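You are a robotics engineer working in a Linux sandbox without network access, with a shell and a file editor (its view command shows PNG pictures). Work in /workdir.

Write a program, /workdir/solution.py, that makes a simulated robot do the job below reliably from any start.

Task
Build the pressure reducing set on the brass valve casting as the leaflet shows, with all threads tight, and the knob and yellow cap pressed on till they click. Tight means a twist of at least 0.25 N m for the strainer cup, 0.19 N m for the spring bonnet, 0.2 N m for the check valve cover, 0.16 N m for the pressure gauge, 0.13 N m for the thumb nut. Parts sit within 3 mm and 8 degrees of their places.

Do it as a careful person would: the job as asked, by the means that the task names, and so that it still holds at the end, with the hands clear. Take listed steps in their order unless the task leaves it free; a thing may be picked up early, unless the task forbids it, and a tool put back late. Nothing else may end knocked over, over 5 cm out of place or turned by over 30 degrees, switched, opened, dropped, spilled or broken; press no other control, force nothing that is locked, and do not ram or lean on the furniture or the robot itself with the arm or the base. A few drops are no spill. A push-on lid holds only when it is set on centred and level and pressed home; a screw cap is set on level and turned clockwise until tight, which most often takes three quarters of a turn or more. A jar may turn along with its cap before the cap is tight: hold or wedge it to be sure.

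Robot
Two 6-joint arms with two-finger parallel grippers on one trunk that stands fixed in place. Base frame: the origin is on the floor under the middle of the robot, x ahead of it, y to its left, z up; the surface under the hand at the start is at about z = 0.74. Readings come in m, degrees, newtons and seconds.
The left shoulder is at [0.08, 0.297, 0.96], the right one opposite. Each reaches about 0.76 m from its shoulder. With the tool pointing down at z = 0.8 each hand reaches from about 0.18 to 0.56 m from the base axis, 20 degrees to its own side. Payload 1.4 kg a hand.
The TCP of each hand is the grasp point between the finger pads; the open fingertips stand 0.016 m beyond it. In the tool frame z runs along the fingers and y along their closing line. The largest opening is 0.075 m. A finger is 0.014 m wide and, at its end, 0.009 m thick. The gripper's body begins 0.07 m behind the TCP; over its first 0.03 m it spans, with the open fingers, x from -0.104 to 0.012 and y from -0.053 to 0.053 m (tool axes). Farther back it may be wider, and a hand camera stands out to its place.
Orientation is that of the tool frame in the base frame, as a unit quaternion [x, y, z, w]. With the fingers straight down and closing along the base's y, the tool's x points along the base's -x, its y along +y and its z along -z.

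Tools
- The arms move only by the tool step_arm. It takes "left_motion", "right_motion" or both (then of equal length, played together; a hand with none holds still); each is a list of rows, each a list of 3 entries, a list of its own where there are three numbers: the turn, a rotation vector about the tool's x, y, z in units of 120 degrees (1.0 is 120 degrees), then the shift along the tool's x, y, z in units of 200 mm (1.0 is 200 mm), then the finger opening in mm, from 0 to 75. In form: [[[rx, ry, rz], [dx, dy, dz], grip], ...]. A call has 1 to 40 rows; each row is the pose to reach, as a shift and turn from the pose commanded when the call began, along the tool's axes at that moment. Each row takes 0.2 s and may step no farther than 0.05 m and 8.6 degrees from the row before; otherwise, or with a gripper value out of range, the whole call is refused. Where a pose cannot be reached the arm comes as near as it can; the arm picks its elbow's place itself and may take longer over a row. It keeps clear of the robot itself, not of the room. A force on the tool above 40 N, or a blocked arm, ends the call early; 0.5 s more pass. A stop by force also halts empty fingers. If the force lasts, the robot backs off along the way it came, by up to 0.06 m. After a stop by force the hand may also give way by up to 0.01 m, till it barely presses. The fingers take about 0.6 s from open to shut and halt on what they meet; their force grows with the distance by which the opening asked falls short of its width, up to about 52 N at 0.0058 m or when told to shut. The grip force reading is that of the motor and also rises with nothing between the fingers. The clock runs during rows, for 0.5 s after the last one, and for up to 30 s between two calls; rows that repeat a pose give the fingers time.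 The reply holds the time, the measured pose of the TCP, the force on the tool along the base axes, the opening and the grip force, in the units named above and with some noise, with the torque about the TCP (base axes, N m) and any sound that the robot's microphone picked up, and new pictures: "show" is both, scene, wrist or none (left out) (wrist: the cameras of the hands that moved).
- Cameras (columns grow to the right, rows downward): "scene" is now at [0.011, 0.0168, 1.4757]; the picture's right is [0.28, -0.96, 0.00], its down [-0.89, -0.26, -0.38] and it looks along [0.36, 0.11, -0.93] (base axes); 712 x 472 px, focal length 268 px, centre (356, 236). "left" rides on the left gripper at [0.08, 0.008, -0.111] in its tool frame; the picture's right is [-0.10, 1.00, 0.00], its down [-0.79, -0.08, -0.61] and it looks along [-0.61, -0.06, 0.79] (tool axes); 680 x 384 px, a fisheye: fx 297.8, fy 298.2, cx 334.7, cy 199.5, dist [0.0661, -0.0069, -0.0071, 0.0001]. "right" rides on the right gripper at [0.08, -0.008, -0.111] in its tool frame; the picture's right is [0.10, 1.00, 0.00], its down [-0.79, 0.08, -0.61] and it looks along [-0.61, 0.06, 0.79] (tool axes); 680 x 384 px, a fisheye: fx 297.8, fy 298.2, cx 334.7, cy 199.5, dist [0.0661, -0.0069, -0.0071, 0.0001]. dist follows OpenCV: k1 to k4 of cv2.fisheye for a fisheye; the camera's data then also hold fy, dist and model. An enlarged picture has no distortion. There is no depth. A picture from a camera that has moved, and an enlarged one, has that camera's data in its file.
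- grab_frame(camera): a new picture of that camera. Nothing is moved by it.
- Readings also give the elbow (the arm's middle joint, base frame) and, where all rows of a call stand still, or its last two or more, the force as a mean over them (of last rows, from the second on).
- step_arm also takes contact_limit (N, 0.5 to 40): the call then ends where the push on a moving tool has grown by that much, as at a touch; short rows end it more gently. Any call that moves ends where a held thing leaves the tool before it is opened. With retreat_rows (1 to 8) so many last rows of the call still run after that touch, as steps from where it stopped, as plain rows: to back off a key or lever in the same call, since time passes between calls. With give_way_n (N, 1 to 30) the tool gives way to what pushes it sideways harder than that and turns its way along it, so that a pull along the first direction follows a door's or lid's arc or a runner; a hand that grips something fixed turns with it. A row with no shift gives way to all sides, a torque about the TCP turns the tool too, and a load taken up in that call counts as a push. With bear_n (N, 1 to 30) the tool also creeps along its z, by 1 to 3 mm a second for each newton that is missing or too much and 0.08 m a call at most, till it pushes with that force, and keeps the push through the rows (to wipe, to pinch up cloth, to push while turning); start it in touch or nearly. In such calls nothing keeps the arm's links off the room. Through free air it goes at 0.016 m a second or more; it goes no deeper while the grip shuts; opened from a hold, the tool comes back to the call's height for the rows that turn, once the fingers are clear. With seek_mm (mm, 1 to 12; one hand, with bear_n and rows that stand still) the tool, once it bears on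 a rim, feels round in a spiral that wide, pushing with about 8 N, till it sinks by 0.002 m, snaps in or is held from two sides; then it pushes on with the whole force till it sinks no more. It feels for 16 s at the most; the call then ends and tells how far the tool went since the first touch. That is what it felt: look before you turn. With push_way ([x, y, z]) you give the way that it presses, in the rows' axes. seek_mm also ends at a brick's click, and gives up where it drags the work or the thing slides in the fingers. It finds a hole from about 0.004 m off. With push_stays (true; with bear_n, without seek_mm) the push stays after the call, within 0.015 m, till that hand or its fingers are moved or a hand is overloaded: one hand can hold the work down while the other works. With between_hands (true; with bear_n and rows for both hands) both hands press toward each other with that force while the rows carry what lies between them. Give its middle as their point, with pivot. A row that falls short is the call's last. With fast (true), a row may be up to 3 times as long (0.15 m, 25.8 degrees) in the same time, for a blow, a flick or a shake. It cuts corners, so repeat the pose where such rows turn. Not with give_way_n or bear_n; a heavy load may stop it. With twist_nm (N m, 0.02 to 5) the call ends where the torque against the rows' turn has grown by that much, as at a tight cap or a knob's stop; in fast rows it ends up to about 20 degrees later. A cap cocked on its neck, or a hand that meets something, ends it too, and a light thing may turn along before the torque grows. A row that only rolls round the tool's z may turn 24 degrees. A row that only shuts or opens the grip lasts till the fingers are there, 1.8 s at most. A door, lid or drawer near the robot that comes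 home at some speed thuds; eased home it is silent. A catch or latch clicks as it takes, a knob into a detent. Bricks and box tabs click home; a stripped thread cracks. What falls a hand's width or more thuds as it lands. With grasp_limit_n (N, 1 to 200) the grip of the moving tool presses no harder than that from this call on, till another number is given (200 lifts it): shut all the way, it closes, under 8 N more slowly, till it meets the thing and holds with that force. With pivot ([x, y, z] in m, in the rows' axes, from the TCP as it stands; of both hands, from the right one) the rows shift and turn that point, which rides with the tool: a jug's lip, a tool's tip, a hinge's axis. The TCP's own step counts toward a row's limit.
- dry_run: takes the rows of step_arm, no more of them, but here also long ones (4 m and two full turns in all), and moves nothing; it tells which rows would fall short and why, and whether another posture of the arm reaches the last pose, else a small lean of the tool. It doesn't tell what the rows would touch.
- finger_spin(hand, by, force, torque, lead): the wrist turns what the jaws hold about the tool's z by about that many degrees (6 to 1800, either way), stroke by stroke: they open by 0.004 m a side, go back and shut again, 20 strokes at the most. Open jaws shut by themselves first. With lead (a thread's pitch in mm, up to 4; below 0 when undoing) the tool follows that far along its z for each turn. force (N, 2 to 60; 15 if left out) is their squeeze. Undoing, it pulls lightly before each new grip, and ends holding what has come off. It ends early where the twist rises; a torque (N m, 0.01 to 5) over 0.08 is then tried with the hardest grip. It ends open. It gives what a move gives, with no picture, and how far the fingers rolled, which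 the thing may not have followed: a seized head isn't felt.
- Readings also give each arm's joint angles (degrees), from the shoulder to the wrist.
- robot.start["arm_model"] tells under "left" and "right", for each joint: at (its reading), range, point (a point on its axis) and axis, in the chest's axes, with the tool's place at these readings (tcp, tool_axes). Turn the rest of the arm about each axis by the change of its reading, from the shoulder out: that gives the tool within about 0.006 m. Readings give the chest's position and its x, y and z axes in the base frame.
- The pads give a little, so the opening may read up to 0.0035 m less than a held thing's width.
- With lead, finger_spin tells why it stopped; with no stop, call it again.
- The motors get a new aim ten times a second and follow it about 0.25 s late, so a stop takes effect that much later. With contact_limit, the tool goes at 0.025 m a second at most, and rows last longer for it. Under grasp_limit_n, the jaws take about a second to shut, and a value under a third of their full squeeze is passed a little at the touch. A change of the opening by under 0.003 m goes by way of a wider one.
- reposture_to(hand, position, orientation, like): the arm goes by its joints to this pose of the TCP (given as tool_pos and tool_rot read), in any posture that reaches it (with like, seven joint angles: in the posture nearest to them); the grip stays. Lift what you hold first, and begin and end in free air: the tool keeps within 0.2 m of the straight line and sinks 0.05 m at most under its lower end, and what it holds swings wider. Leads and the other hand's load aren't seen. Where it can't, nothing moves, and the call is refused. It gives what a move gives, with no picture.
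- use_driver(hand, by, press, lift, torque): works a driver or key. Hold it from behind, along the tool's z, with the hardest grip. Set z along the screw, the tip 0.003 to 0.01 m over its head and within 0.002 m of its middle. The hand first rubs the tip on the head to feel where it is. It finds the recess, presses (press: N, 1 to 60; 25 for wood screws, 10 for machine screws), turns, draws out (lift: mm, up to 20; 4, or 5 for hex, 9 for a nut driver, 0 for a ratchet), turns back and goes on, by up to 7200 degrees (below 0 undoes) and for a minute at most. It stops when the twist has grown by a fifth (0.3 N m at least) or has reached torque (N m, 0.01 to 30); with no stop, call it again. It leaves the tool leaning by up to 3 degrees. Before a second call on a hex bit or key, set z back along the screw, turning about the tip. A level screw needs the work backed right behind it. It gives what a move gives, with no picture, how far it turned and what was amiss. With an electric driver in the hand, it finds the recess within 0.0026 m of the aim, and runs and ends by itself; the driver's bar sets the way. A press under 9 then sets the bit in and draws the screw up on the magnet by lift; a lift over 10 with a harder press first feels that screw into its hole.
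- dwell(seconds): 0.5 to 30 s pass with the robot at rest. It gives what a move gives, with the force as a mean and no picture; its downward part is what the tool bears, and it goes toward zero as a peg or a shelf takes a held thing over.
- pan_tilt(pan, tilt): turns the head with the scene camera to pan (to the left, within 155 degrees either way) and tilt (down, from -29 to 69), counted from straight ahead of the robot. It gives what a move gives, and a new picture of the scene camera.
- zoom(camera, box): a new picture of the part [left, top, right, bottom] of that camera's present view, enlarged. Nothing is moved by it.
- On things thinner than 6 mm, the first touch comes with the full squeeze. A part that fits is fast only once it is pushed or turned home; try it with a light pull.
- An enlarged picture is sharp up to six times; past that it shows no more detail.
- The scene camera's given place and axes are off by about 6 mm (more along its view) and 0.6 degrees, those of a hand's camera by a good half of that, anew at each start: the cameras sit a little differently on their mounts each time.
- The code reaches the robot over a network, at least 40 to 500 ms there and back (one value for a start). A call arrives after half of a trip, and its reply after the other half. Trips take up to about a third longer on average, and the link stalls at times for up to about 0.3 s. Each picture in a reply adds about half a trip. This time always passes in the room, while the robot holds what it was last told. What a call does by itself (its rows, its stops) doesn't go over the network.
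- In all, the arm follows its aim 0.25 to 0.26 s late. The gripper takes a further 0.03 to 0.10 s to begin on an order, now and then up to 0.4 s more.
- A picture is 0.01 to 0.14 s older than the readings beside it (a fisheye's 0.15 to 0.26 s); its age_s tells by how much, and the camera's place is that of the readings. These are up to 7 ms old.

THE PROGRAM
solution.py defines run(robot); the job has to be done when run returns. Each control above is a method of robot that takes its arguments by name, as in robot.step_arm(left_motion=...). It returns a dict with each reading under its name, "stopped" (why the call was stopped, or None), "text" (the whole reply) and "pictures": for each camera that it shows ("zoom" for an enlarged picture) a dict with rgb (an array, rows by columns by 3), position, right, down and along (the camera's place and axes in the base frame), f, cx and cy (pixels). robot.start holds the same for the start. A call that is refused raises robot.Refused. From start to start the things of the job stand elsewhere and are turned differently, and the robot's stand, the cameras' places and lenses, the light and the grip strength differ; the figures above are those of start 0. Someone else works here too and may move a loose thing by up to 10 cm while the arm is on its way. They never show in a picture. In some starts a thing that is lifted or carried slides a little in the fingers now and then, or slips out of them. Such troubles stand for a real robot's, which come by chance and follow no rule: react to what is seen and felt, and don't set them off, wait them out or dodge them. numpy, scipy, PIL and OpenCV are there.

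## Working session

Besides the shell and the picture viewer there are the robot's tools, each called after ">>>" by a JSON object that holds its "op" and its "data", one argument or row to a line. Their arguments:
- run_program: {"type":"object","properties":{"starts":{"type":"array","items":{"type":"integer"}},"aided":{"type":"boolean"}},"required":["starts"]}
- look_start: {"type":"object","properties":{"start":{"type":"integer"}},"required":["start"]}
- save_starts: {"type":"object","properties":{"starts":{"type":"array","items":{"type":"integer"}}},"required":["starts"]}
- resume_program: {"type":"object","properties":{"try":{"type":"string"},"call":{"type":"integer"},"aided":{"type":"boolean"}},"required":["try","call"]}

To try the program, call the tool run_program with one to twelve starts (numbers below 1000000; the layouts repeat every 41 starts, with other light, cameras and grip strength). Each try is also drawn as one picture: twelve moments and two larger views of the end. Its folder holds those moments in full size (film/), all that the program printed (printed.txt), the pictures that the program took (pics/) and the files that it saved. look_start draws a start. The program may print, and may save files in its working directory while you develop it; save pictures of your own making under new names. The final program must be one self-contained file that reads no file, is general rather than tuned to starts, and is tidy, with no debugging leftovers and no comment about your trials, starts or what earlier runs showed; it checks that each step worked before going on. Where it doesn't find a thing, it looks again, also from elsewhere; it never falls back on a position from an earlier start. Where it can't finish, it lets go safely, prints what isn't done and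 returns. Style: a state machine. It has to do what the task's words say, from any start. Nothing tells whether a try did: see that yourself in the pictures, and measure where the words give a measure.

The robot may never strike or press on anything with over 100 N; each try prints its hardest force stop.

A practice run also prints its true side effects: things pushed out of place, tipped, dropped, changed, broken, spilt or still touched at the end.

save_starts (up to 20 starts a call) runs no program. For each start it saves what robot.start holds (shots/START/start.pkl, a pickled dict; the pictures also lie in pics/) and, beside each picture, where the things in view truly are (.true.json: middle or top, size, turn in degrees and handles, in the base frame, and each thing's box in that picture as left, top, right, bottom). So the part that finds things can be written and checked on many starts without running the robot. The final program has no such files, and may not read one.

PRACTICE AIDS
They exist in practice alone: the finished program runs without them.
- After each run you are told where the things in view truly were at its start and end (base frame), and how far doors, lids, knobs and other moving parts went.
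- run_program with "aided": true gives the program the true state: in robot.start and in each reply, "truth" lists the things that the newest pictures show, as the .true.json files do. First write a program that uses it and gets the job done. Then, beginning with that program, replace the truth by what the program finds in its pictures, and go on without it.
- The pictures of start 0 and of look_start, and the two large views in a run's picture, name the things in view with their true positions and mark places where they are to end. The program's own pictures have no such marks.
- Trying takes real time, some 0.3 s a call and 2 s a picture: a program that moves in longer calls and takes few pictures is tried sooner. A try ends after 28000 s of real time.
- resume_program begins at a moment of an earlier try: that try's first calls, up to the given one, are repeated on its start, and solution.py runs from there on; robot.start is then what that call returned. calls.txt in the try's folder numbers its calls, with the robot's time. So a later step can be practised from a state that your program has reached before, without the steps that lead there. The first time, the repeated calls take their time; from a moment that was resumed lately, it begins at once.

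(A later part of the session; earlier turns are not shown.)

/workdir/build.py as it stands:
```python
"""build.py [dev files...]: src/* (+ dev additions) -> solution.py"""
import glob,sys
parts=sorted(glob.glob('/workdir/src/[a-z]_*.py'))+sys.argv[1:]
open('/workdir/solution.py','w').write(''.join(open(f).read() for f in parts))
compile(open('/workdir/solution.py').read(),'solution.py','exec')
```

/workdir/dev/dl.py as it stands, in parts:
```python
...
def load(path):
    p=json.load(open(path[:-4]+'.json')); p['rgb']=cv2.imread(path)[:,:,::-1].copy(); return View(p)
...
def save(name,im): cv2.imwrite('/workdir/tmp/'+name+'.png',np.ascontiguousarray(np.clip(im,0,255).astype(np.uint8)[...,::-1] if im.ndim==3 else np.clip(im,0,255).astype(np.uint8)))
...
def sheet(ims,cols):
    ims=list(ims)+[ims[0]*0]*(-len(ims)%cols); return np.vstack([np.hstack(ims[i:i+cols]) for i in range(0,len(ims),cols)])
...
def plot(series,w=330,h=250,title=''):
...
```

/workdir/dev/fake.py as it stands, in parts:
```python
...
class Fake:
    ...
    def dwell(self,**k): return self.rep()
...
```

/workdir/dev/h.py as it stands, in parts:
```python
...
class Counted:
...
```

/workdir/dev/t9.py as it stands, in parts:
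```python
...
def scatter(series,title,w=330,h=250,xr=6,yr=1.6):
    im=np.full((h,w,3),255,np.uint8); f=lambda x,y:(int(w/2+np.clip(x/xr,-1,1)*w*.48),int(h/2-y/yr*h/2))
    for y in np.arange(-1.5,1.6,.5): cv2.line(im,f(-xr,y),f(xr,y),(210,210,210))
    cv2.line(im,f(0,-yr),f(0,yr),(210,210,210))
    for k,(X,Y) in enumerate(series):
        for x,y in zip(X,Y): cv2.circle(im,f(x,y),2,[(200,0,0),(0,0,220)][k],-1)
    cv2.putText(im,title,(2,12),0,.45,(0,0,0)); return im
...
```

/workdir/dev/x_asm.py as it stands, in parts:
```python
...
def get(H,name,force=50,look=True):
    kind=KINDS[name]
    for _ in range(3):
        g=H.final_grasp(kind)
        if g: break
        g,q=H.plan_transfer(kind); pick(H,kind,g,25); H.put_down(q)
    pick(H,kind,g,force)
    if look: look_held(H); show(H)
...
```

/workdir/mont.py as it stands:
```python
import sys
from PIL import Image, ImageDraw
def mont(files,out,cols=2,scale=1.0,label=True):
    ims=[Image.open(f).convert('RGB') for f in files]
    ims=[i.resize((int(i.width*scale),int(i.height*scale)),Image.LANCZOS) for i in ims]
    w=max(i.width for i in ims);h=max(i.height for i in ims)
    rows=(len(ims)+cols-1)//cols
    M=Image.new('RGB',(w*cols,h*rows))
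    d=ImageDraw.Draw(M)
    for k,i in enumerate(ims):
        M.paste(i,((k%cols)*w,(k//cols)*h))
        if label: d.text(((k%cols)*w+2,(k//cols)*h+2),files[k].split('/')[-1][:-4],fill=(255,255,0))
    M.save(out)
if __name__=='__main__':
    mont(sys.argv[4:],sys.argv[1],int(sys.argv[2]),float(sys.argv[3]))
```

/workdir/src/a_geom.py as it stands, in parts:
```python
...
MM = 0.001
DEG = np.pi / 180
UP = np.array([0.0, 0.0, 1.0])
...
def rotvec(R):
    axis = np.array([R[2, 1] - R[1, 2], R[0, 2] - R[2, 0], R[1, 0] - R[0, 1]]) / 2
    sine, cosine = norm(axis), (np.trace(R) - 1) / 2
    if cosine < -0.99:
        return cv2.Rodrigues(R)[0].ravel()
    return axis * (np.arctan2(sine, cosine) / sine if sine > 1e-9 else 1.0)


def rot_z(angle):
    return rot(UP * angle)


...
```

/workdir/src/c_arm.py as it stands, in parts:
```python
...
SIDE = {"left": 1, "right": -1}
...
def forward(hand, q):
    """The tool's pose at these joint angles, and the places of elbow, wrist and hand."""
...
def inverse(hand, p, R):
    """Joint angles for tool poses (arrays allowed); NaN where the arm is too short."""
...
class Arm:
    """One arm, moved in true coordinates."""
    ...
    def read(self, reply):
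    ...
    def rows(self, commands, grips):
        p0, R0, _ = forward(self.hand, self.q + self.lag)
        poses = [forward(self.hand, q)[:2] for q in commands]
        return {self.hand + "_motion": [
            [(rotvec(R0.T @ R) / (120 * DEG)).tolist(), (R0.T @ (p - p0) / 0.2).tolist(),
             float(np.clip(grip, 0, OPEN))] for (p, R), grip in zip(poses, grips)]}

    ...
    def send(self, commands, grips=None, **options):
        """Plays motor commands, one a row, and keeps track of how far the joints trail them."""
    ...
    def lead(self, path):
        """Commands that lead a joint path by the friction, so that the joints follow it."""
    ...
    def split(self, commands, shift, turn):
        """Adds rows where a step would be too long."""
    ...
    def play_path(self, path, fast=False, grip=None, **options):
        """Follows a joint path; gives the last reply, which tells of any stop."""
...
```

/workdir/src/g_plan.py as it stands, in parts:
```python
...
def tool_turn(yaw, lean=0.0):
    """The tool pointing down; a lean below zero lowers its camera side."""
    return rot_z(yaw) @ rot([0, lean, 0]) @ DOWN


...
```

```bash
cd /workdir; grep -v '>>' runs/017_start1/printed.txt | cut -c1-230 | sed 's/("right joints allow[^)]*)//; s/(.left_mean force[^)]*),//'; ls runs/017_start1 | grep png | tr '\n' ' '
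```

```text
pick right pressure gauge c 0.9 lean 0 mat True moved [1.4  2.12 0.07] sh 0.52 miss [ 0.39  0.23 -0.25] w 40.0 39.1 39.1 gf 44.5
  held [-0.54  0.04 38.96] d [-0.24  0.   -1.8 ] axis [ 0.33 -0.43] sh 0.67
  yaw 292 cost 1.8 top 52
  held [-0.05  0.01 39.07] d [ 0.49 -0.03  0.11] axis [ 0.07 -0.56] sh 0.69
  port moved [ 1.27 -0.3  -0.02] sh 0.39
  +10 [ 1.04  1.53 63.25] tilt [-0.54 -0.44] F [-6.9 -3.6 -0.5] Tz 0.01 w 39.1 roll 89  
  +6 [ 1.37  1.2  59.15] tilt [-0.04 -0.08] F [-7.7 -3.5 -0.9] Tz 0.01 w 39.1 roll 89  
  +3 [ 0.86  0.95 54.87] tilt [-0.12 -0.16] F [1.9 1.1 0.3] Tz -0.03 w 39.1 roll 89  
  down [ 0.96  0.82 44.01] tilt [-0.09 -0.07] F [1.4 1.1 3.7] Tz -0.01 w 39.1 roll 89  []
[stash 63 t=69 pressure gauge]
  spun [-1.23 -6.71 30.85] tilt [1.09 0.59] F [1.  2.7 0.1] Tz -0.01 w 40.4 roll 118 the arm has no room for the strokes [('fingers rolled', 3.0), ('strokes', 3)]
pick left test point cap c 1.6 lean 0 mat True moved [ 2.31 -0.35 -0.04] sh 0.86 miss [-0.52 -0.13 -0.29] w 16.0 15.3 15.3 gf 20.9
pick right test point cap c 0.9 lean 0 mat True moved [-0.94  0.79 -0.01] sh 0.82 miss [ 0.62  0.65 -0.15] w 16.0 14.8 14.8 gf 41.1
  held [-1.72 -0.09 21.05] d [-0.86 -0.15  1.4 ] axis [ 0.65 -0.16] sh 0.83
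  yaw 322 cost 1.4 top 55
  held [-2.03  0.3  20.96] d [-0.31  0.39 -0.09] axis [ 0.6  -0.09] sh 0.84
  port moved [ 0.39  0.65 -0.16] sh 0.49
  +10 [-1.9  -0.3  77.71] tilt [-0.64 -0.13] F [-6.8 -3.1  6.8] Tz 0.07 w 14.8 roll 56  
  +6 [-0.69  0.16 78.15] tilt [-0.15 -0.84] F [-8.3 -5.7 10.1] Tz -0.01 w 14.8 roll 55  
  +3 [-1.16 -0.07 76.95] tilt [-0.17 -0.73] F [ 1.2 -3.8 17.4] Tz 0.03 w 14.7 roll 55  
  down [-1.81 -0.31 79.11] tilt [ 0.11 -1.19] F [-0.3 -0.1  1. ] Tz 0.02 w 14.6 roll 55 es on the row's line, as far along as the tool got [, ('stopped in row 9 (r
  seek [-1.87  0.29 77.47] tilt [-1.24 -1.64] F [-5.2 -4.   5.5] Tz 0.07 w 14.6 roll 56  [ ('right_mean force', [0.34, -1.57, 6.96]), ("right joints allow a turn about the tool's z of", [6
  bear 8 [-1.5   0.25 77.53] tilt [-1.33 -1.54] F [ 1.5 -2.8  9. ] Tz -0.02 w 14.6 roll 56  [ ('right_mean force', [1.01, -2.63, 8.98]), ("right joints allow a turn about the tool's z of",
  bear 15 [-1.54  0.31 76.6 ] tilt [-1.44 -1.6 ] F [ 2.5 -2.4 14.1] Tz -0.01 w 14.6 roll 56  [ ('right_mean force', [2.83, -2.39, 13.55]), ("right joints allow a turn about the tool's z of"
  bear 25 [-1.16  0.87 75.48] tilt [-1.52 -2.06] F [-2.5 -6.  20. ] Tz 0.0 w 14.9 roll 55  [ ('right_mean force', [0.63, -4.15, 18.2]), ("right joints allow a turn about the tool's z of", [
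  TRUE [-26.68 -16.82] [ 0. 17.] tilt 180 yaw -73.0 casting [0.465, -0.198, 0.773] 86.0
TROUBLE fibre washer the right arm fell short
pick left check valve c 0.6 lean 0 mat True moved [-1.71  2.11 -0.  ] sh 0.00 miss [-0.26  0.01 -0.04] w 20.0 0.1 0.1 gf 44.1
pick right check valve c 1.0 lean 0 mat True moved [3.62 0.06 0.  ] sh 0.02 miss [ 0.88 -1.5   2.3 ] w 14.0 0.0 0.0 gf 44.6
  held [-2.86  0.19 35.21] d [-1.73  0.   -0.7 ] axis [-0.87 -0.28] sh 0.02
  yaw 22 cost 1.0 top 62
  held [-2.71  0.2  35.28] d [0.15 0.01 0.08] axis [-1.4  -0.33] sh 0.18
  port moved [-0.56  0.07 -0.13] sh 0.56
  +10 [-3.25 -3.82 64.7 ] tilt [0.71 0.52] F [ 6.7  2.7 -0.1] Tz 0.01 w 0.0 roll -3  
  +6 [-0.08 -1.4  67.78] tilt [0.08 0.16] F [ 0.2 -0.9 -1.8] Tz 0.0 w 0.0 roll -3  
  +3 [ 3.03  1.1  66.95] tilt [-0.78 -0.14] F [3.  1.1 0.8] Tz 0.0 w 0.0 roll -3  
  down [ 0.27 -0.31 45.9 ] tilt [0.28 0.07] F [-2.2 -0.3 -0.4] Tz 0.07 w 0.0 roll -3 es on the row's line, as far along as the tool got [, ('stopped in row 8 (rig
  TRUE [-114.68  276.12] [14. 50.] tilt 0 yaw -29.0 casting [0.465, -0.198, 0.773] 86.0
pick right check valve cover c 1.0 lean 0 mat True moved [0.87 0.56 0.05] sh 0.68 miss [ 1.17  0.43 -0.04] w 32.0 32.1 32.1 gf 44.5
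  held [ 1.27 -0.37 17.11] d [ 1.9  -0.35 -2.01] axis [-1.59  0.34] sh 0.58
  yaw 278 cost 1.6 top 84
  held [ 1.95 -0.56 16.77] d [ 0.69 -0.19 -0.34] axis [-2.31  0.61] sh 0.63
  port moved [ 0.25 -0.49 -0.01] sh 0.56
  +10 [ 1.46  0.27 91.97] tilt [0.36 0.2 ] F [ 3.3  0.6 -0.6] Tz 0.05 w 32.1 roll 97  
  +6 [-2.    0.33 88.51] tilt [0.62 0.25] F [ 3.   0.9 -0.1] Tz 0.05 w 32.1 roll 97  
  +3 [-0.63  0.34 87.91] tilt [0.22 0.13] F [ 6.7  1.2 -1.5] Tz -0.04 w 32.1 roll 97  
  lower [-1.21 -0.31 69.72] tilt [0.21 0.1 ] F [0.4 1.1 2.3] Tz 0.0 w 32.1 roll 97  []
  +3 [-1.01 -0.44 64.35] tilt [0.21 0.1 ] F [-0.2 -0.3  2. ] Tz 0.0 w 32.1 roll 97  
  down [-0.21  0.52 59.06] tilt [ 0.06 -0.06] F [-0.7  0.5  3.2] Tz -0.04 w 32.1 roll 97  []
[stash 196 t=254 check valve cover]
  spun [-0.68 -5.38 46.69] tilt [0.29 0.09] F [-0.1  0.2  0.1] Tz 0.25 w 32.5 roll 116 the arm has no room for the strokes [('fingers rolled', 3.0), ('strokes', 3)]
  TRUE [ 0.33 -1.81] [57. 84.] tilt 0 yaw -43.0 casting [0.465, -0.198, 0.773] 85.0
pick left stop lever c 3.8 lean 0 mat True moved [ 1.2  -1.03 -0.63] sh 0.49 miss [ 0.4  -1.02 -0.11] w 17.0 16.4 16.4 gf 21.0
pick right stop lever c 0.7 lean 0 mat True moved [-0.84  0.85  0.99] sh 0.58 miss [ 0.57  2.16 -0.49] w 17.0 14.1 14.1 gf 43.6
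  held [ 0.24 -0.3  16.43] d [ 0.46 -0.25 -1.1 ] axis [-2.82  0.05] sh 0.57
  yaw -94 cost 1.4 top 66
  held [ 0.76 -1.02 16.34] d [ 0.52 -0.72 -0.08] axis [-3.15 -0.02] sh 0.66
  port moved [-1.56 -0.49 -0.02] sh 0.63
  +10 [-2.68 -0.27 74.93] tilt [ 0.47 -0.37] F [ 2.7 -1.6 -0.4] Tz 0.04 w 14.1 roll 86  
  +6 [ 0.01  0.56 72.83] tilt [-0.25 -0.1 ] F [-0.2 -0.2  0.4] Tz 0.01 w 14.1 roll 86  
  +3 [ 0.28  0.95 69.25] tilt [-0.09 -0.1 ] F [ 0.8 -0.4  0.7] Tz 0.04 w 14.1 roll 86  
  down [-1.34  0.7  50.27] tilt [-0.04 -0.02] F [-1.3  0.3  4.4] Tz -0.01 w 14.1 roll 86  []
  TRUE [ -3.74 -25.38] [48. 60.] tilt 0 yaw 84.0 casting [0.465, -0.198, 0.773] 85.0
pick right thumb nut c 3.7 lean 6 mat True moved [-0.97 -1.04 -0.03] sh 0.68 miss [ 1.65  1.24 -2.77] w 19.0 18.9 18.9 gf 22.3
pick right thumb nut c 0.8 lean 0 mat True moved [0.48 0.71 0.02] sh 0.71 miss [-0.06 -0.16  0.18] w 19.0 18.8 18.8 gf 45.4
  held [-0.31  0.05 19.64] d [-0.12  0.02 -0.46] axis [-1.07 -0.08] sh 0.56
  yaw 0 cost 0.2 top 66
  held [ 0.1   0.07 19.17] d [ 0.41  0.02 -0.46] axis [-1.83 -0.08] sh 0.58
  port moved [ 0.23  0.75 -0.06] sh 0.62
  +10 [-4.26  1.69 72.46] tilt [ 1.   -0.09] F [ 8.  -0.4 -1.6] Tz -0.04 w 18.8 roll -3  
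  +6 [-1.39  0.03 73.71] tilt [ 0.09 -0.  ] F [-1.8  0.7 -1.3] Tz -0.03 w 18.8 roll -4  
  +3 [ 3.39 -1.49 71.66] tilt [-1.06 -0.03] F [ 1.9 -0.2  0.6] Tz -0.02 w 18.8 roll -4  
  down [ 1.28 -0.9  67.66] tilt [-0.71 -0.01] F [ 0.1 -0.4  1. ] Tz 0.03 w 18.8 roll -4 es on the row's line, as far along as the tool got [, ('stopped in row 4 (
  seek [ 1.86 -1.46 66.47] tilt [-0.61  0.1 ] F [-3.5 -0.9  6.1] Tz -0.01 w 18.8 roll -4  [ ('right_mean force', [-1.21, 0.0, 6.85]), ("right joints allow a turn about the tool's z of", [1
[stash 292 t=395 thumb nut]
  spun [ 10.07 -13.33  54.  ] tilt [-3.96 -0.93] F [-0.3 -0.7  0.8] Tz 0.01 w 0.2 roll 95 the grip shut on nothing [ ('right_mean force', [0.02, 0.19, 0.79]), ('fingers rolled', 100.0), ('
00_pick_pressure_gauge.png 01_held_pressure_gauge.png 02_side0_pressure_gauge.png 03_side1_pressure_gauge.png 04_held_pressure_gauge.png 05_port_pressure_gauge.png 06_done_pressure_gauge.png 07_pick_test_point_cap.png 08_pick_test_point_cap.png 09_held_test_point_cap.png 10_side0_test_point_cap.png 11_side1_test_point_cap.png 12_held_test_point_cap.png 13_port_test_point_cap.png 14_done_test_point_cap.png 15_pick_check_valve.png 16_pick_check_valve.png 17_held_check_valve.png 18_side0_check_valve.png 19_side1_check_valve.png 20_held_check_valve.png 21_port_check_valve.png 22_done_check_valve.png 23_pick_check_valve_cover.png 24_held_check_valve_cover.png 25_side0_check_valve_cover.png 26_side1_check_valve_cover.png 27_held_check_valve_cover.png 28_port_check_valve_cover.png 29_done_check_valve_cover.png 30_pick_stop_lever.png 31_pick_stop_lever.png 32_held_stop_lever.png 33_side0_stop_lever.png 34_side1_stop_lever.png 35_held_stop_lever.png 36_port_stop_lever.png 37_done_stop_lever.png 38_pick_thumb_nut.png 39_pick_thumb_nut.png 40_held_thumb_nut.png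 41_side0_thumb_nut.png 42_side1_thumb_nut.png 43_held_thumb_nut.png 44_port_thumb_nut.png 45_done_thumb_nut.png film.png 
```

```bash
cd /workdir/runs/017_start1; python3 ../../mont.py ../../tmp/m.png 5 0.55 02_* 03_* 10_* 11_* 25_* 26_* 33_* 34_* 41_* 42_* 2>&1 | tail -1; ls 02_*; python3 ../../mont.py ../../tmp/m.png 5 0.55 $(ls *side*.png | grep -v check_valve.png); python3 ../../mont.py ../../tmp/m2.png 5 0.5 $(ls *done*.png *_port_*.png | grep -v check_valve.png); python3 -c "
import cv2;print(cv2.imread('02_side0_pressure_gauge.png').shape)"
```

```text
PIL.UnidentifiedImageError: cannot identify image file '02_side0_pressure_gauge.json'
02_side0_pressure_gauge.json
02_side0_pressure_gauge.png
(680, 680, 3)
```

View /workdir/tmp/m.png

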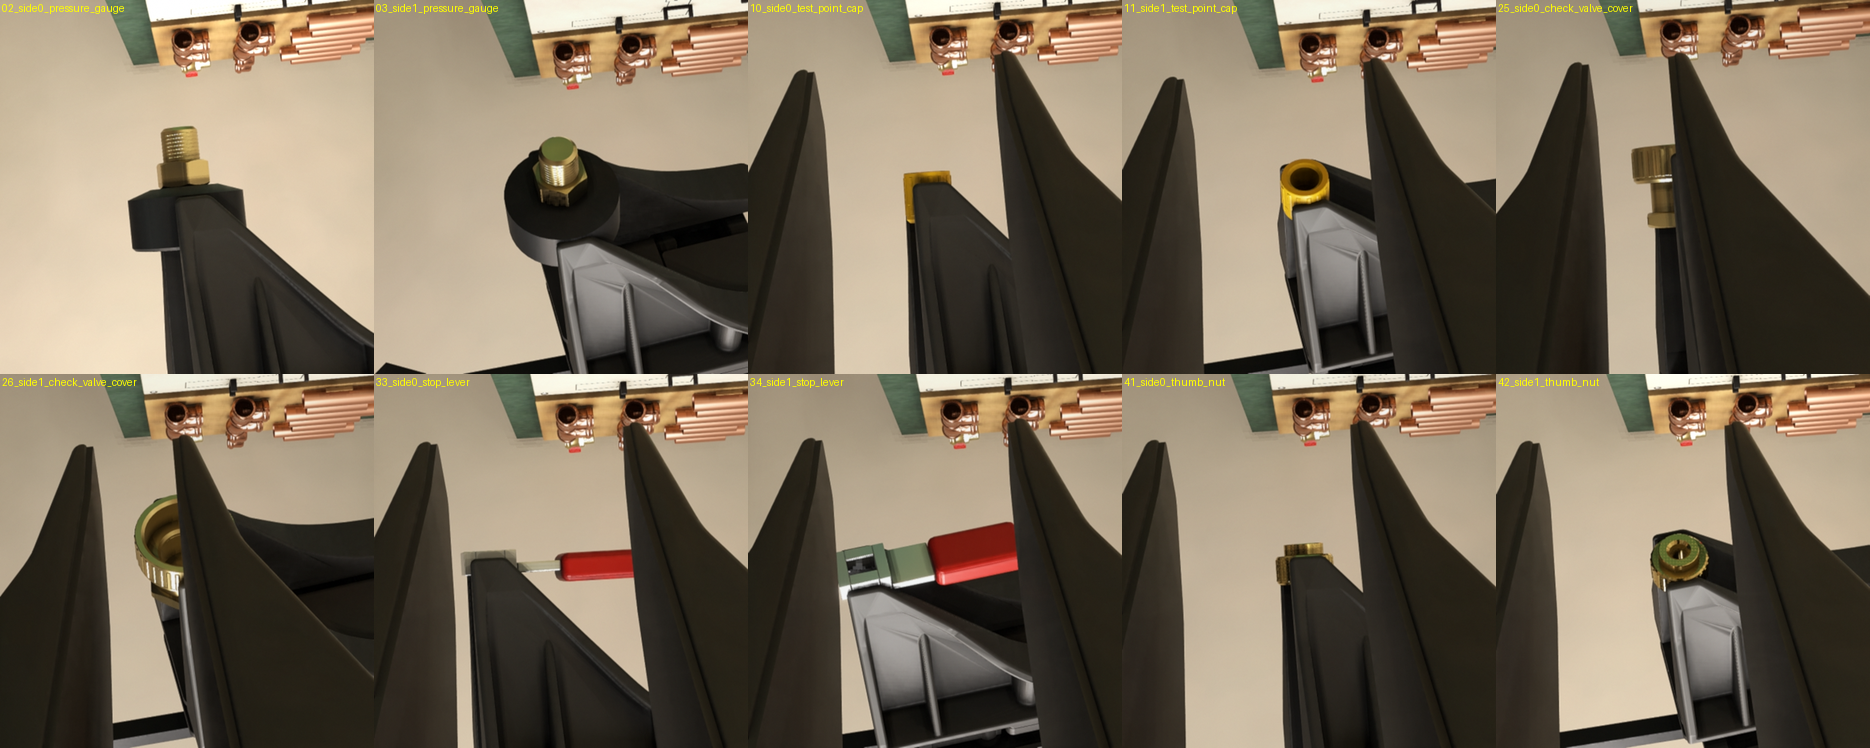

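View /workdir/tmp/m2.png

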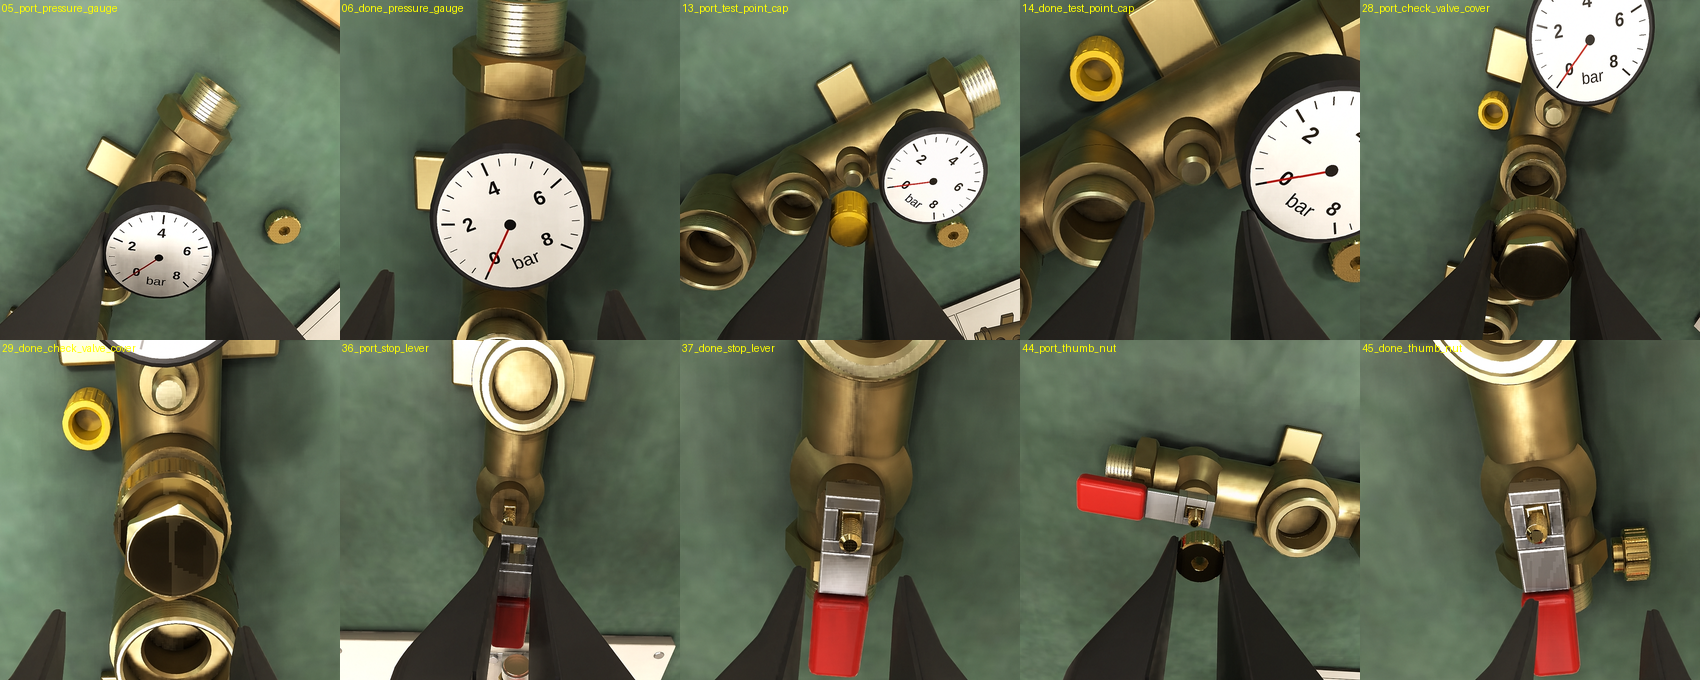

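```bash
cd /workdir; cat dev/x_fric.py dev/x_fric2.py dev/x_fric3.py; ls runs/009_start1 runs/010_start1 runs/011_start1 runs/013_start1; head -c 2500 runs/013_start1/printed.txt; cat dev/t9.py
```

```text
def run(robot):
    robot=Counted(robot); arm=Arm(robot,'right'); L={}
    def go(tag,rows,**kw):
        r=arm.send(arm.split(rows,0.045,8*DEG),**kw); L.setdefault(tag,[]).append((rows[-1].copy(),arm.q.copy(),arm.force,robot.t)); return r
    rng=np.random.default_rng(0)
    for k,(p,yaw) in enumerate((((0.40,-0.2,0.9),0),((0.30,-0.3,0.87),60))):
        q0=inverse('right',np.array(p),tool_down(yaw*DEG))
        go(f'to{k}',arm.split([q0],0.045,8*DEG))
        for a in np.r_[np.arange(0,2.01,0.2),np.arange(1.8,-2.01,-0.2),np.arange(-1.8,0.01,0.2)]:
            go(f'tri{k}',[q0+a*DEG])
        go(f'wait{k}',[q0]*5);go(f'wait{k}',[q0]*5)
        for i in range(10):
            t=q0+rng.normal(size=6)*0.2*DEG
            go(f'uni{k}',[t-2.6*FRICTION_LAG-0.4*DEG]*2+[t-1.0*FRICTION_LAG,t-0.4*FRICTION_LAG,t])
        for i in range(10):
            t=q0+rng.normal(size=6)*0.2*DEG
            go(f'dit{k}',[t+a*FRICTION_LAG for a in (2.2,-2.0,1.8,-1.6,1.4,-1.2,1.0,-0.8,0.5,0)])
        for i in range(8):
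            t=q0+rng.normal(size=6)*0.2*DEG
            go(f'far{k}',[t-(4+i%2*3)*DEG*(1-j/5) for j in (0,0,1,2,3,4,5)])
    pickle.dump(L,open('L.pkl','wb')); print(robot.n,robot.t)
def run(robot):
    robot=Counted(robot); arm=Arm(robot,'right'); L={}
    F=np.array([0.22,0.55,0.35,0.38,0.36,0.3])*DEG
    def go(p,R,delta,gain=1):
        d=(inverse('right',p,R)-arm.q)
        lag=arm.lag+(np.sign(d)*F-arm.lag)*(1-np.exp(-np.abs(d)/delta))
        arm.send(arm.split([arm.q+gain*d+lag],0.045,8*DEG))
        pp,RR,_=forward('right',arm.q); return np.r_[(pp-p)*1000,rotvec(RR@R.T)/DEG]
    rng=np.random.default_rng(0)
    for i in range(8):
        p=np.array([rng.uniform(.3,.48),rng.uniform(-.35,-.1),0.87]); R=tool_down(rng.uniform(-1,1))
        for name,delta in (('int',1e3),('d1.5',1.5*DEG),('d0.5',0.5*DEG)):
            go(p+rng.normal(size=3)*0.02+[0,0,0.06],R,0.5*DEG)
            E=[go(p+UP*0.016,R,0.5*DEG)]
            for z in (12,9,6,3,0,0,0): E.append(go(p+UP*z*MM,R,delta))
            L.setdefault(name,[]).append(E)
    for k,v in L.items():
        v=np.array(v); print(k,'xy',np.sqrt((v[...,:2]**2).sum(-1).mean(0)),'z',np.sqrt((v[...,2]**2).mean(0)),'rot',np.sqrt((v[...,3:]**2).sum(-1).mean()))
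    pickle.dump(L,open('L.pkl','wb')); print(robot.n,robot.t)
def run(robot):
    robot=Counted(robot); L=[]; rng=np.random.default_rng(int(robot.start['left_tool_pos'][0]*1e4))
    for hand in ('right','left'):
        arm=Arm(robot,hand); s=SIDE[hand]
        def go(p,R):
            q0,l0=arm.q,arm.lag; q=inverse(hand,p,R); rows=arm.split(arm.lead([q]),0.045,8*DEG); arm.send(rows); L.append((hand,q0,l0,q,rows[-1],arm.q,len(rows)))
        for i in range(6):
            p=np.array([rng.uniform(.27,.48),s*rng.uniform(.2,.4),rng.uniform(0.87,0.92)]); R=tool_down(rng.uniform(-1,1))
            go(p,R)
            for d in ((0,0,20),(0,0,-10),(0,0,-20),(0,0,-25),(0,0,10),(0,0,30),(20,10,0),(-20,-10,0),(0,20,10),(0,0,0),(0,0,-10),(0,0,0)):
                go(p+np.array(d)*MM,R)
        arm.play_path([inverse(hand,np.array([0.2,0.55*s,1.0]),tool_down(0))])
    pickle.dump(L,open('L.pkl','wb')); print(robot.n,robot.t)
runs/009_start1:
calls.txt
film
film.png
pics
printed.txt
solution.py

runs/010_start1:
L.pkl
calls.txt
film
film.png
pics
printed.txt
solution.py

runs/011_start1:
L.pkl
calls.txt
film
film.png
pics
printed.txt
solution.py

runs/013_start1:
L.pkl
calls.txt
film
film.png
pics
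printed.txt
solution.py
158 152.7
exec(open('/workdir/dev/dl.py').read())
ims=[]
def scatter(series,title,w=330,h=250,xr=6,yr=1.6):
    im=np.full((h,w,3),255,np.uint8); f=lambda x,y:(int(w/2+np.clip(x/xr,-1,1)*w*.48),int(h/2-y/yr*h/2))
    for y in np.arange(-1.5,1.6,.5): cv2.line(im,f(-xr,y),f(xr,y),(210,210,210))
    cv2.line(im,f(0,-yr),f(0,yr),(210,210,210))
    for k,(X,Y) in enumerate(series):
        for x,y in zip(X,Y): cv2.circle(im,f(x,y),2,[(200,0,0),(0,0,220)][k],-1)
    cv2.putText(im,title,(2,12),0,.45,(0,0,0)); return im
for s in (1,4):
    L=pickle.load(open(f'/workdir/runs/013_start{s}/L.pkl','rb'))
    for j in range(6):
        ims.append(scatter([([(r[5][j]-r[1][j])/DEG for r in L if r[0]==h],[(r[4][j]-r[5][j])/DEG for r in L if r[0]==h]) for h in SIDE],f's{s} j{j}'))
    E=np.array([forward(r[0],r[5])[0]-forward(r[0],r[3])[0] for r in L]).reshape(-1,13,3)*1000; print(E.mean(0).T,'\n',E.std(0).mean(0))
save('fric',sheet(ims,6))
```

```bash
cd /workdir; python3 dev/t9.py; cat > dev/t13.py <<'EOF'
exec(open('/workdir/dev/dl.py').read())
L=pickle.load(open('/workdir/runs/010_start1/L.pkl','rb')); print({k:len(v) for k,v in L.items()})
ims=[]
for k in (0,1):
    A=L[f'tri{k}']+L[f'wait{k}']; C=np.array([a[0] for a in A])/DEG; Q=np.array([a[1] for a in A])/DEG; q0=C[0]
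    for j in range(6): ims.append(plot([(C[:,j]-q0[j],Q[:,j]-q0[j])],title=f'j{j}'))
im=cv2.imread('/workdir/tmp/fric.png')[:,:,::-1]
save('fric',np.vstack([im,sheet(ims,6)]))
EOF
python3 dev/t13.py
```

```text
[[-0.4  -2.56  0.9   0.14 -0.08 -3.38 -1.57 -0.38  1.2  -1.54  1.54  0.89 -3.89]
 [-0.36 -0.03 -0.04 -0.02  0.07 -0.23  0.06 -1.56 -0.03 -0.25  0.33 -0.23 -0.41]
 [-0.11 -3.16  2.39  0.55  0.74 -3.63 -2.33 -0.15 -0.44 -0.02  0.25  1.04 -4.57]] 
 [1.22 1.07 1.65]
[[-0.41 -2.37  1.05 -0.32  0.54 -2.57 -2.22 -0.94  1.16 -1.84  1.45  0.28 -3.67]
 [-0.56 -0.05 -0.16 -0.01 -0.    0.27 -0.03 -0.31  0.19  0.05  0.36 -0.55 -0.05]
 [ 0.34 -2.9   2.45  0.68  0.82 -2.82 -1.64  0.4   0.4   0.72  1.69  0.71 -3.83]] 
 [0.95 0.74 1.19]
{'to0': 1, 'tri0': 41, 'wait0': 2, 'uni0': 10, 'dit0': 10, 'far0': 8, 'to1': 1, 'tri1': 41, 'wait1': 2, 'uni1': 10, 'dit1': 10, 'far1': 8}
```

View /workdir/tmp/fric.png

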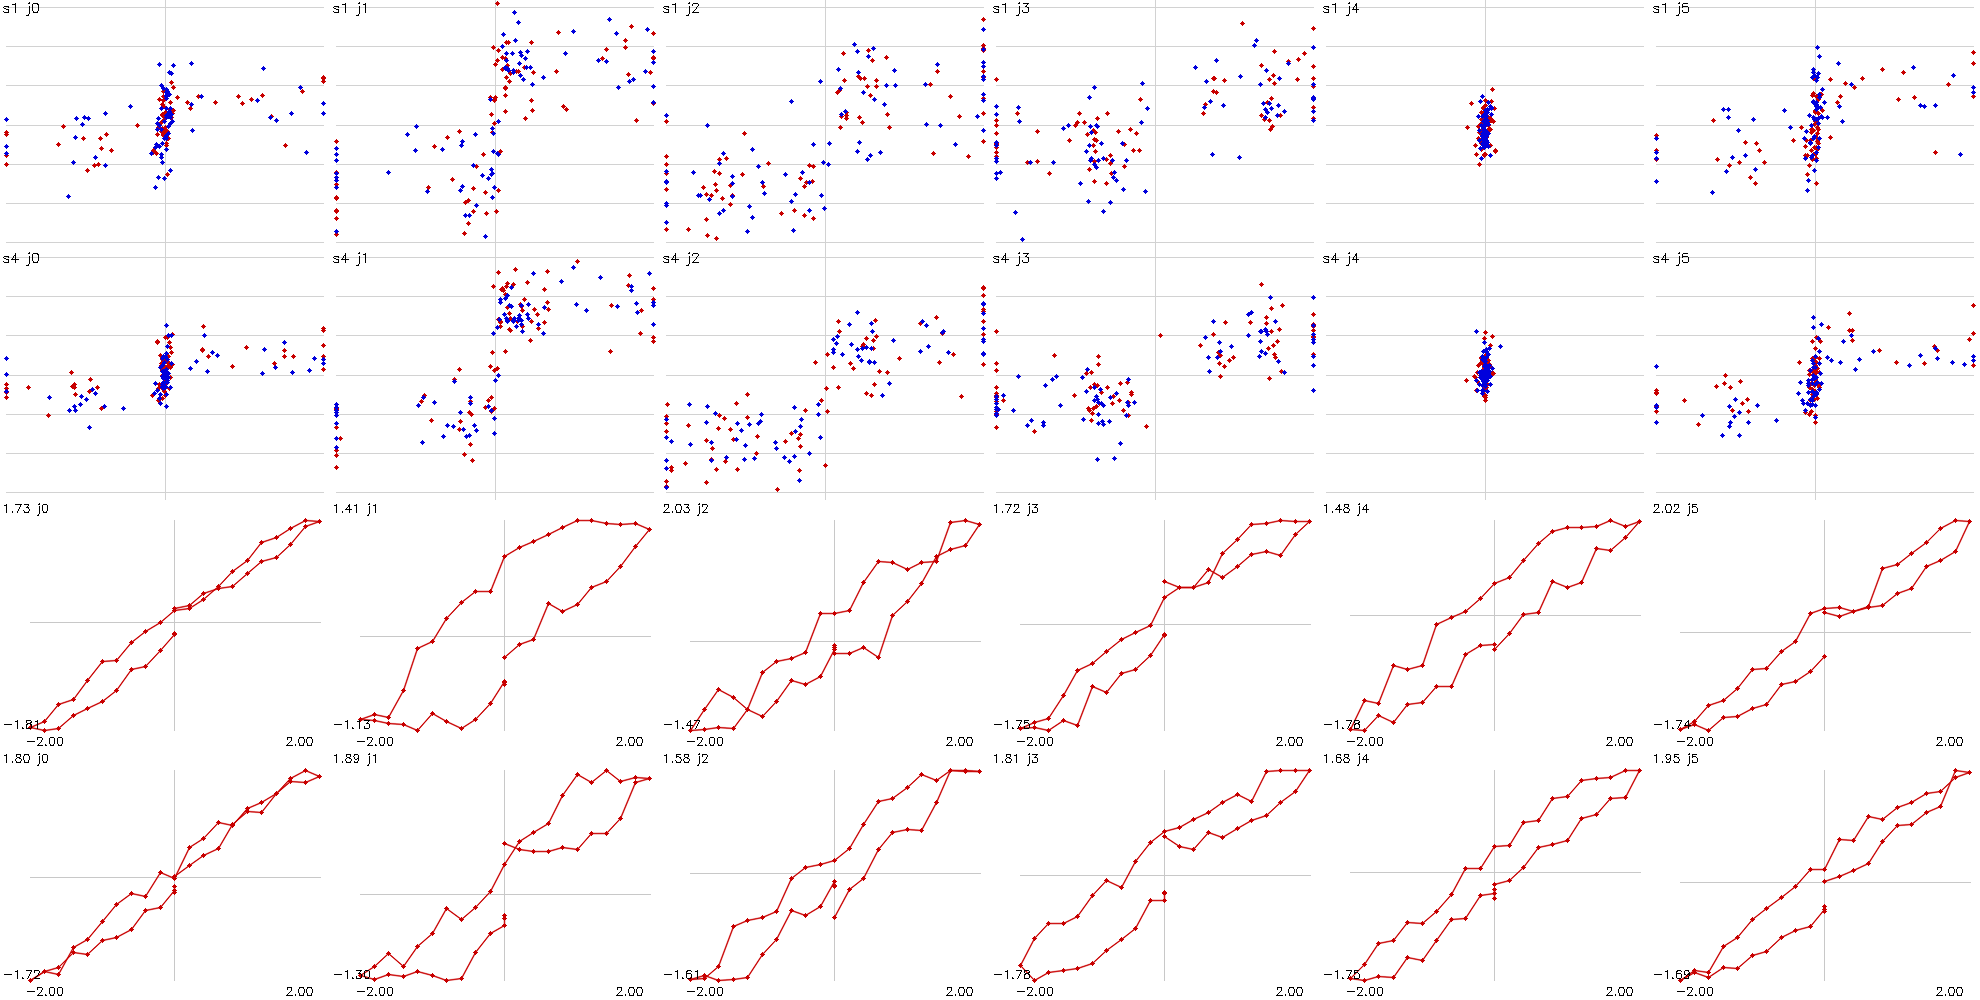

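```bash
cd /workdir; cat > dev/x_fric4.py <<'EOF'
def run(robot):
    robot=Counted(robot); L=[]; rng=np.random.default_rng(int(robot.start['left_tool_pos'][0]*1e4)); hand='right'
    Arm(robot,'left').play_path([inverse('left',np.array([0.2,0.55,1.0]),tool_turn(0))])
    arm=Arm(robot,hand); s=SIDE[hand]; cmd=[arm.q.copy()]
    def go(tag,p,R,n=1,hold=0,**kw):
        q0,l0=arm.q,arm.lag; q=inverse(hand,p,R); rows=arm.split(arm.lead([q0+(q-q0)*k/n for k in range(1,n+1)]),*((0.1,18*DEG) if kw.get('fast') else (0.045,8*DEG))); rows+=[rows[-1]]*hold
        r=arm.send(rows,**kw); L.append(dict(tag=tag,q0=q0,l0=l0,goal=q,rows=rows,q=arm.q,F=arm.force,T=arm.torque,mF=r.get('right_mean force'),t=robot.t))
    for i in range(16):
        p=np.array([rng.uniform(.3,.47),s*rng.uniform(.1,.4),rng.uniform(0.87,0.9)]); R=tool_turn(rng.uniform(-1.2,1.2))
        go('fast',p+UP*.05,R,fast=True,hold=1); go('hover',p+UP*.016,R)
        if i%2:
            r=robot.dwell(seconds=2); arm.read(r); L.append(dict(tag='dwell',rows=L[-1]['rows'],q0=L[-1]['q'],q=arm.q,F=arm.force,T=arm.torque,t=robot.t))
        p=p+rng.normal(size=3)*[.001,.001,0]
        for z in (10,6,3,0): go(f'z{z}',p+UP*z*MM,R,hold=(i//2)%2*2)
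        go('down',p-UP*.012,R,n=4)
    pickle.dump(L,open('L.pkl','wb')); print(robot.n,robot.t)
    p,R,_=forward(hand,arm.q); t=robot.t; r=robot.reposture_to(hand='right',position=(p+UP*.02).tolist(),orientation=r['right_tool_rot'],like=r['right_joint angles']); print(r['text'],robot.t-t,p)
EOF
python3 build.py dev/h.py dev/x_fric4.py; sed -n '/29[0-3] /p' runs/017_start1/calls.txt
```

```text
290 376.1 s step_arm
291 377.5 s step_arm
292 395.1 s step_arm
293 414.5 s finger_spin
```

>>> {"op": "run_program", "data": {
  "starts": [1,3]
}}

```text
start 1: the program ran to its end; ended at 151 s after 122 calls; force stops 0; side effects: none; picture: runs/018_start1/film.png
truly, at the start (base frame, m): valve casting middle [0.465, -0.198, 0.773], turned 86.0 degrees; strainer mesh middle [0.552, 0.32, 0.794], turned -90.0 degrees; cup seal middle [0.414, 0.32, 0.766], turned -90.0 degrees; reducer cartridge middle [0.48, 0.389, 0.757], turned 51.0 degrees; diaphragm middle [0.414, 0.25, 0.771], turned -90.0 degrees; slip ring middle [0.372, 0.4, 0.745], turned -157.0 degrees; coil spring middle [0.339, 0.325, 0.774], turned -102.0 degrees; spring plate middle [0.363, 0.013, 0.763], turned -54.0 degrees; check valve middle [0.387, 0.182, 0.772], turned -28.0 degrees; fibre washer middle [0.414, 0.11, 0.766], turned -90.0 degrees; stop lever middle [0.35, 0.224, 0.766], turned -90.0 degrees; strainer cup middle [0.541, 0.098, 0.785], turned 9.0 degrees; spring bonnet middle [0.58, 0.261, 0.791], turned 46.0 degrees; setting knob middle [0.538, 0.394, 0.749], turned 76.0 degrees; check valve cover middle [0.352, -0.162, 0.753], turned 94.0 degrees; test point cap middle [0.3, 0.236, 0.748], turned 105.0 degrees
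truly, at the end (base frame, m): valve casting middle [0.465, -0.198, 0.773], turned 86.0 degrees; strainer mesh middle [0.552, 0.32, 0.794], turned -90.0 degrees; cup seal middle [0.414, 0.32, 0.766], turned -90.0 degrees; reducer cartridge middle [0.48, 0.389, 0.757], turned 51.0 degrees; diaphragm middle [0.414, 0.25, 0.771], turned -90.0 degrees; slip ring middle [0.372, 0.4, 0.745], turned -157.0 degrees; coil spring middle [0.339, 0.325, 0.774], turned -102.0 degrees; spring plate middle [0.363, 0.013, 0.763], turned -54.0 degrees; check valve middle [0.387, 0.182, 0.772], turned -28.0 degrees; fibre washer middle [0.414, 0.11, 0.766], turned -90.0 degrees; stop lever middle [0.35, 0.224, 0.766], turned -90.0 degrees; strainer cup middle [0.541, 0.098, 0.785], turned 9.0 degrees; spring bonnet middle [0.58, 0.261, 0.791], turned 46.0 degrees; setting knob middle [0.538, 0.394, 0.749], turned 76.0 degrees; check valve cover middle [0.352, -0.162, 0.753], turned 94.0 degrees; test point cap middle [0.3, 0.236, 0.748], turned 105.0 degrees
121 150.1
t: 150.9
left_tool_pos: [0.199, 0.5535, 0.999]
left_tool_rot: [0.0, 1.0, 0.001, 0.001]
left_contact_force: [0.0, 0.0, 0.2]
left_torque: [0.0, -0.03, 0.02]
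left_grip_width: 0.0749
left_grasp_force: 0.0
left_joint angles: [-54.2, 8.8, 0.0, 90.7, 80.4, 90.0, -54.2]
left_elbow: [0.0923, 0.3509, 1.2217]
right_tool_pos: [0.4415, -0.203, 0.8724]
right_tool_rot: [0.344, 0.939, -0.005, -0.008]
right_contact_force: [-4.6, -0.6, -3.0]
right_torque: [0.01, -0.06, 0.03]
right_grip_width: 0.0748
right_grasp_force: 0.1
right_joint angles: [9.4, 37.1, 0.0, 79.9, 64.0, 90.1, 49.7]
right_elbow: [0.2384, -0.2718, 1.1696]
chest position: [-0.0001, -0.0001, 0.9601]
chest axes: [[1.0, 0.0, 0.0], [0.0, 1.0, 0.0], [0.0, 0.0, 1.0]]
head pan, tilt: [0.2, 59.9] 0.8000000000000114 [ 0.45 -0.2   0.86]

start 3: the program ran to its end; ended at 157 s after 122 calls; force stops 0; side effects: none; picture: runs/018_start3/film.png
truly, at the start (base frame, m): valve casting middle [0.264, -0.196, 0.773], turned -83.0 degrees; strainer mesh middle [0.452, 0.37, 0.794], turned -90.0 degrees; cup seal middle [0.314, 0.37, 0.766], turned -90.0 degrees; reducer cartridge middle [0.205, 0.257, 0.757], turned 48.0 degrees; diaphragm middle [0.314, 0.3, 0.771], turned -90.0 degrees; slip ring middle [0.523, 0.28, 0.745], turned 60.0 degrees; coil spring middle [0.458, -0.102, 0.76], turned -147.0 degrees; spring plate middle [0.437, 0.122, 0.763], turned -112.0 degrees; check valve middle [0.181, 0.297, 0.75], turned 90.0 degrees; fibre washer middle [0.314, 0.16, 0.766], turned -90.0 degrees; stop lever middle [0.25, 0.274, 0.766], turned -90.0 degrees; strainer cup middle [0.522, 0.34, 0.771], turned 95.0 degrees; spring bonnet middle [0.45, 0.203, 0.791], turned 97.0 degrees; setting knob middle [0.301, 0.066, 0.763], turned 133.0 degrees; check valve cover middle [0.349, 0.237, 0.767], turned 169.0 degrees; test point cap middle [0.211, 0.112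, 0.748], turned -20.0 degrees
truly, at the end (base frame, m): valve casting middle [0.264, -0.196, 0.773], turned -83.0 degrees; strainer mesh middle [0.452, 0.37, 0.794], turned -90.0 degrees; cup seal middle [0.314, 0.37, 0.766], turned -90.0 degrees; reducer cartridge middle [0.205, 0.257, 0.757], turned 48.0 degrees; diaphragm middle [0.314, 0.3, 0.771], turned -90.0 degrees; slip ring middle [0.523, 0.28, 0.745], turned 60.0 degrees; coil spring middle [0.458, -0.102, 0.76], turned -147.0 degrees; spring plate middle [0.437, 0.122, 0.763], turned -112.0 degrees; check valve middle [0.181, 0.297, 0.75], turned 90.0 degrees; fibre washer middle [0.314, 0.16, 0.766], turned -90.0 degrees; stop lever middle [0.25, 0.274, 0.766], turned -90.0 degrees; strainer cup middle [0.522, 0.34, 0.771], turned 95.0 degrees; spring bonnet middle [0.45, 0.203, 0.791], turned 97.0 degrees; setting knob middle [0.301, 0.066, 0.763], turned 133.0 degrees; check valve cover middle [0.349, 0.237, 0.767], turned 169.0 degrees; test point cap middle [0.211, 0.112, 0.748], turned -20.0 degrees
121 155.5
t: 156.5
left_tool_pos: [0.1992, 0.5534, 0.9992]
left_tool_rot: [0.0, 1.0, 0.0, -0.005]
left_contact_force: [0.1, 0.5, 0.2]
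left_torque: [0.01, 0.01, 0.02]
left_grip_width: 0.075
left_grasp_force: 0.0
left_joint angles: [-53.9, 9.3, 0.0, 90.3, 80.8, 90.5, -53.9]
left_elbow: [0.0964, 0.3518, 1.2197]
right_tool_pos: [0.4196, -0.2955, 0.8985]
right_tool_rot: [-0.322, 0.947, 0.001, -0.005]
right_contact_force: [0.0, -0.5, -2.1]
right_torque: [0.0, -0.06, 0.03]
right_grip_width: 0.0748
right_grasp_force: 0.0
right_joint angles: [4.5, 29.8, 0.0, 85.6, 65.2, 90.0, -33.0]
right_elbow: [0.2106, -0.2886, 1.1902]
chest position: [-0.0001, 0.0, 0.9599]
chest axes: [[1.0, 0.0, 0.0], [0.0, 1.0, 0.0], [0.0, 0.0, 1.0]]
head pan, tilt: [-5.7, 67.4] 1.0 [ 0.42 -0.3   0.89]
```

```bash
cd /workdir; cat > dev/t14.py <<'EOF'
exec(open('/workdir/dev/dl.py').read())
exec(open('/workdir/dev/t9.py').read().split("for s in (1,4)")[0].split("ims=[]")[1])
def jac(h,q):
    p,R,_=forward(h,q); J=np.zeros((6,6))
    for j in range(6):
        a,B,_=forward(h,q+1e-5*np.eye(6)[j]); J[:,j]=np.r_[a-p,rotvec(B@R.T)]/1e-5
    return J
ims=[]
for s in (1,3):
    L=pickle.load(open(f'/workdir/runs/018_start{s}/L.pkl','rb'))
    tau=np.array([-jac('right',r['q']).T@np.r_[r['F'],r['T']] for r in L]); lag=np.array([r['rows'][-1]-r['q'] for r in L])/DEG; dq=np.array([r['q']-r['q0'] for r in L])/DEG
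    tags=np.array([r['tag'] for r in L]); sc=1.3/np.abs(tau).max(0); print('max tau',np.abs(tau).max(0))
    for j in range(6): ims.append(scatter([(lag[tags!='fast',j],tau[tags!='fast',j]*sc[j]),(lag[tags=='fast',j],tau[tags=='fast',j]*sc[j])],f's{s} tau vs lag j{j}',xr=1.6))
    for j in range(6): ims.append(scatter([(dq[tags!='fast',j],tau[tags!='fast',j]*sc[j]),(dq[tags=='fast',j],tau[tags=='fast',j]*sc[j])],f's{s} tau vs dq j{j}',xr=4))
    for t in ('fast','hover','z10','z6','z3','z0','down'):
        E=[]
        for r in L:
            if r['tag']==t: e=(forward('right',r['q'])[0]-forward('right',r['goal'])[0])*1000; E.append(e@rot_z(r['q'][0]))
        print(t,np.mean(E,0),np.std(E,0))
    print('dwell dq',np.abs(dq[tags=='dwell']).mean(0)); k=np.flatnonzero(tags=='dwell'); print('dwell dtau',(tau[k]-tau[k-1]).std(0))
save('fric',sheet(ims,6))
EOF
python3 dev/t14.py
```

```text
max tau [0.6  1.12 2.26 1.72 0.31 0.25]
fast [ 1.07 -0.31  2.24] [2.17 1.7  2.29]
hover [ 1.12 -0.13  1.57] [1.98 0.7  2.27]
z10 [0.36 0.03 0.88] [1.29 0.49 1.57]
z6 [ 0.53 -0.06  1.18] [1.35 0.42 1.83]
z3 [ 0.55 -0.04  1.55] [1.18 0.41 1.97]
z0 [ 0.4  -0.2   1.61] [0.7  0.39 1.33]
down [ 0.57 -0.04  0.93] [1.05 0.32 1.78]
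dwell dq [0.04 0.09 0.12 0.09 0.04 0.04]
dwell dtau [0.25 0.3  0.52 0.36 0.08 0.04]
max tau [0.56 1.7  2.99 2.29 0.28 0.2 ]
fast [ 0.67 -1.12  3.28] [1.94 1.19 2.22]
hover [ 1.14 -0.49  2.84] [0.84 0.72 1.96]
z10 [ 0.49 -0.53  1.81] [0.84 0.46 1.32]
z6 [ 0.79 -0.24  1.71] [0.96 0.33 1.34]
z3 [ 0.78 -0.25  1.48] [0.51 0.42 1.12]
z0 [ 0.79 -0.06  1.54] [0.82 0.29 0.96]
down [ 1.32 -0.17  2.21] [0.98 0.31 1.55]
dwell dq [0.06 0.14 0.13 0.09 0.04 0.04]
dwell dtau [0.17 0.26 0.55 0.39 0.09 0.05]
```

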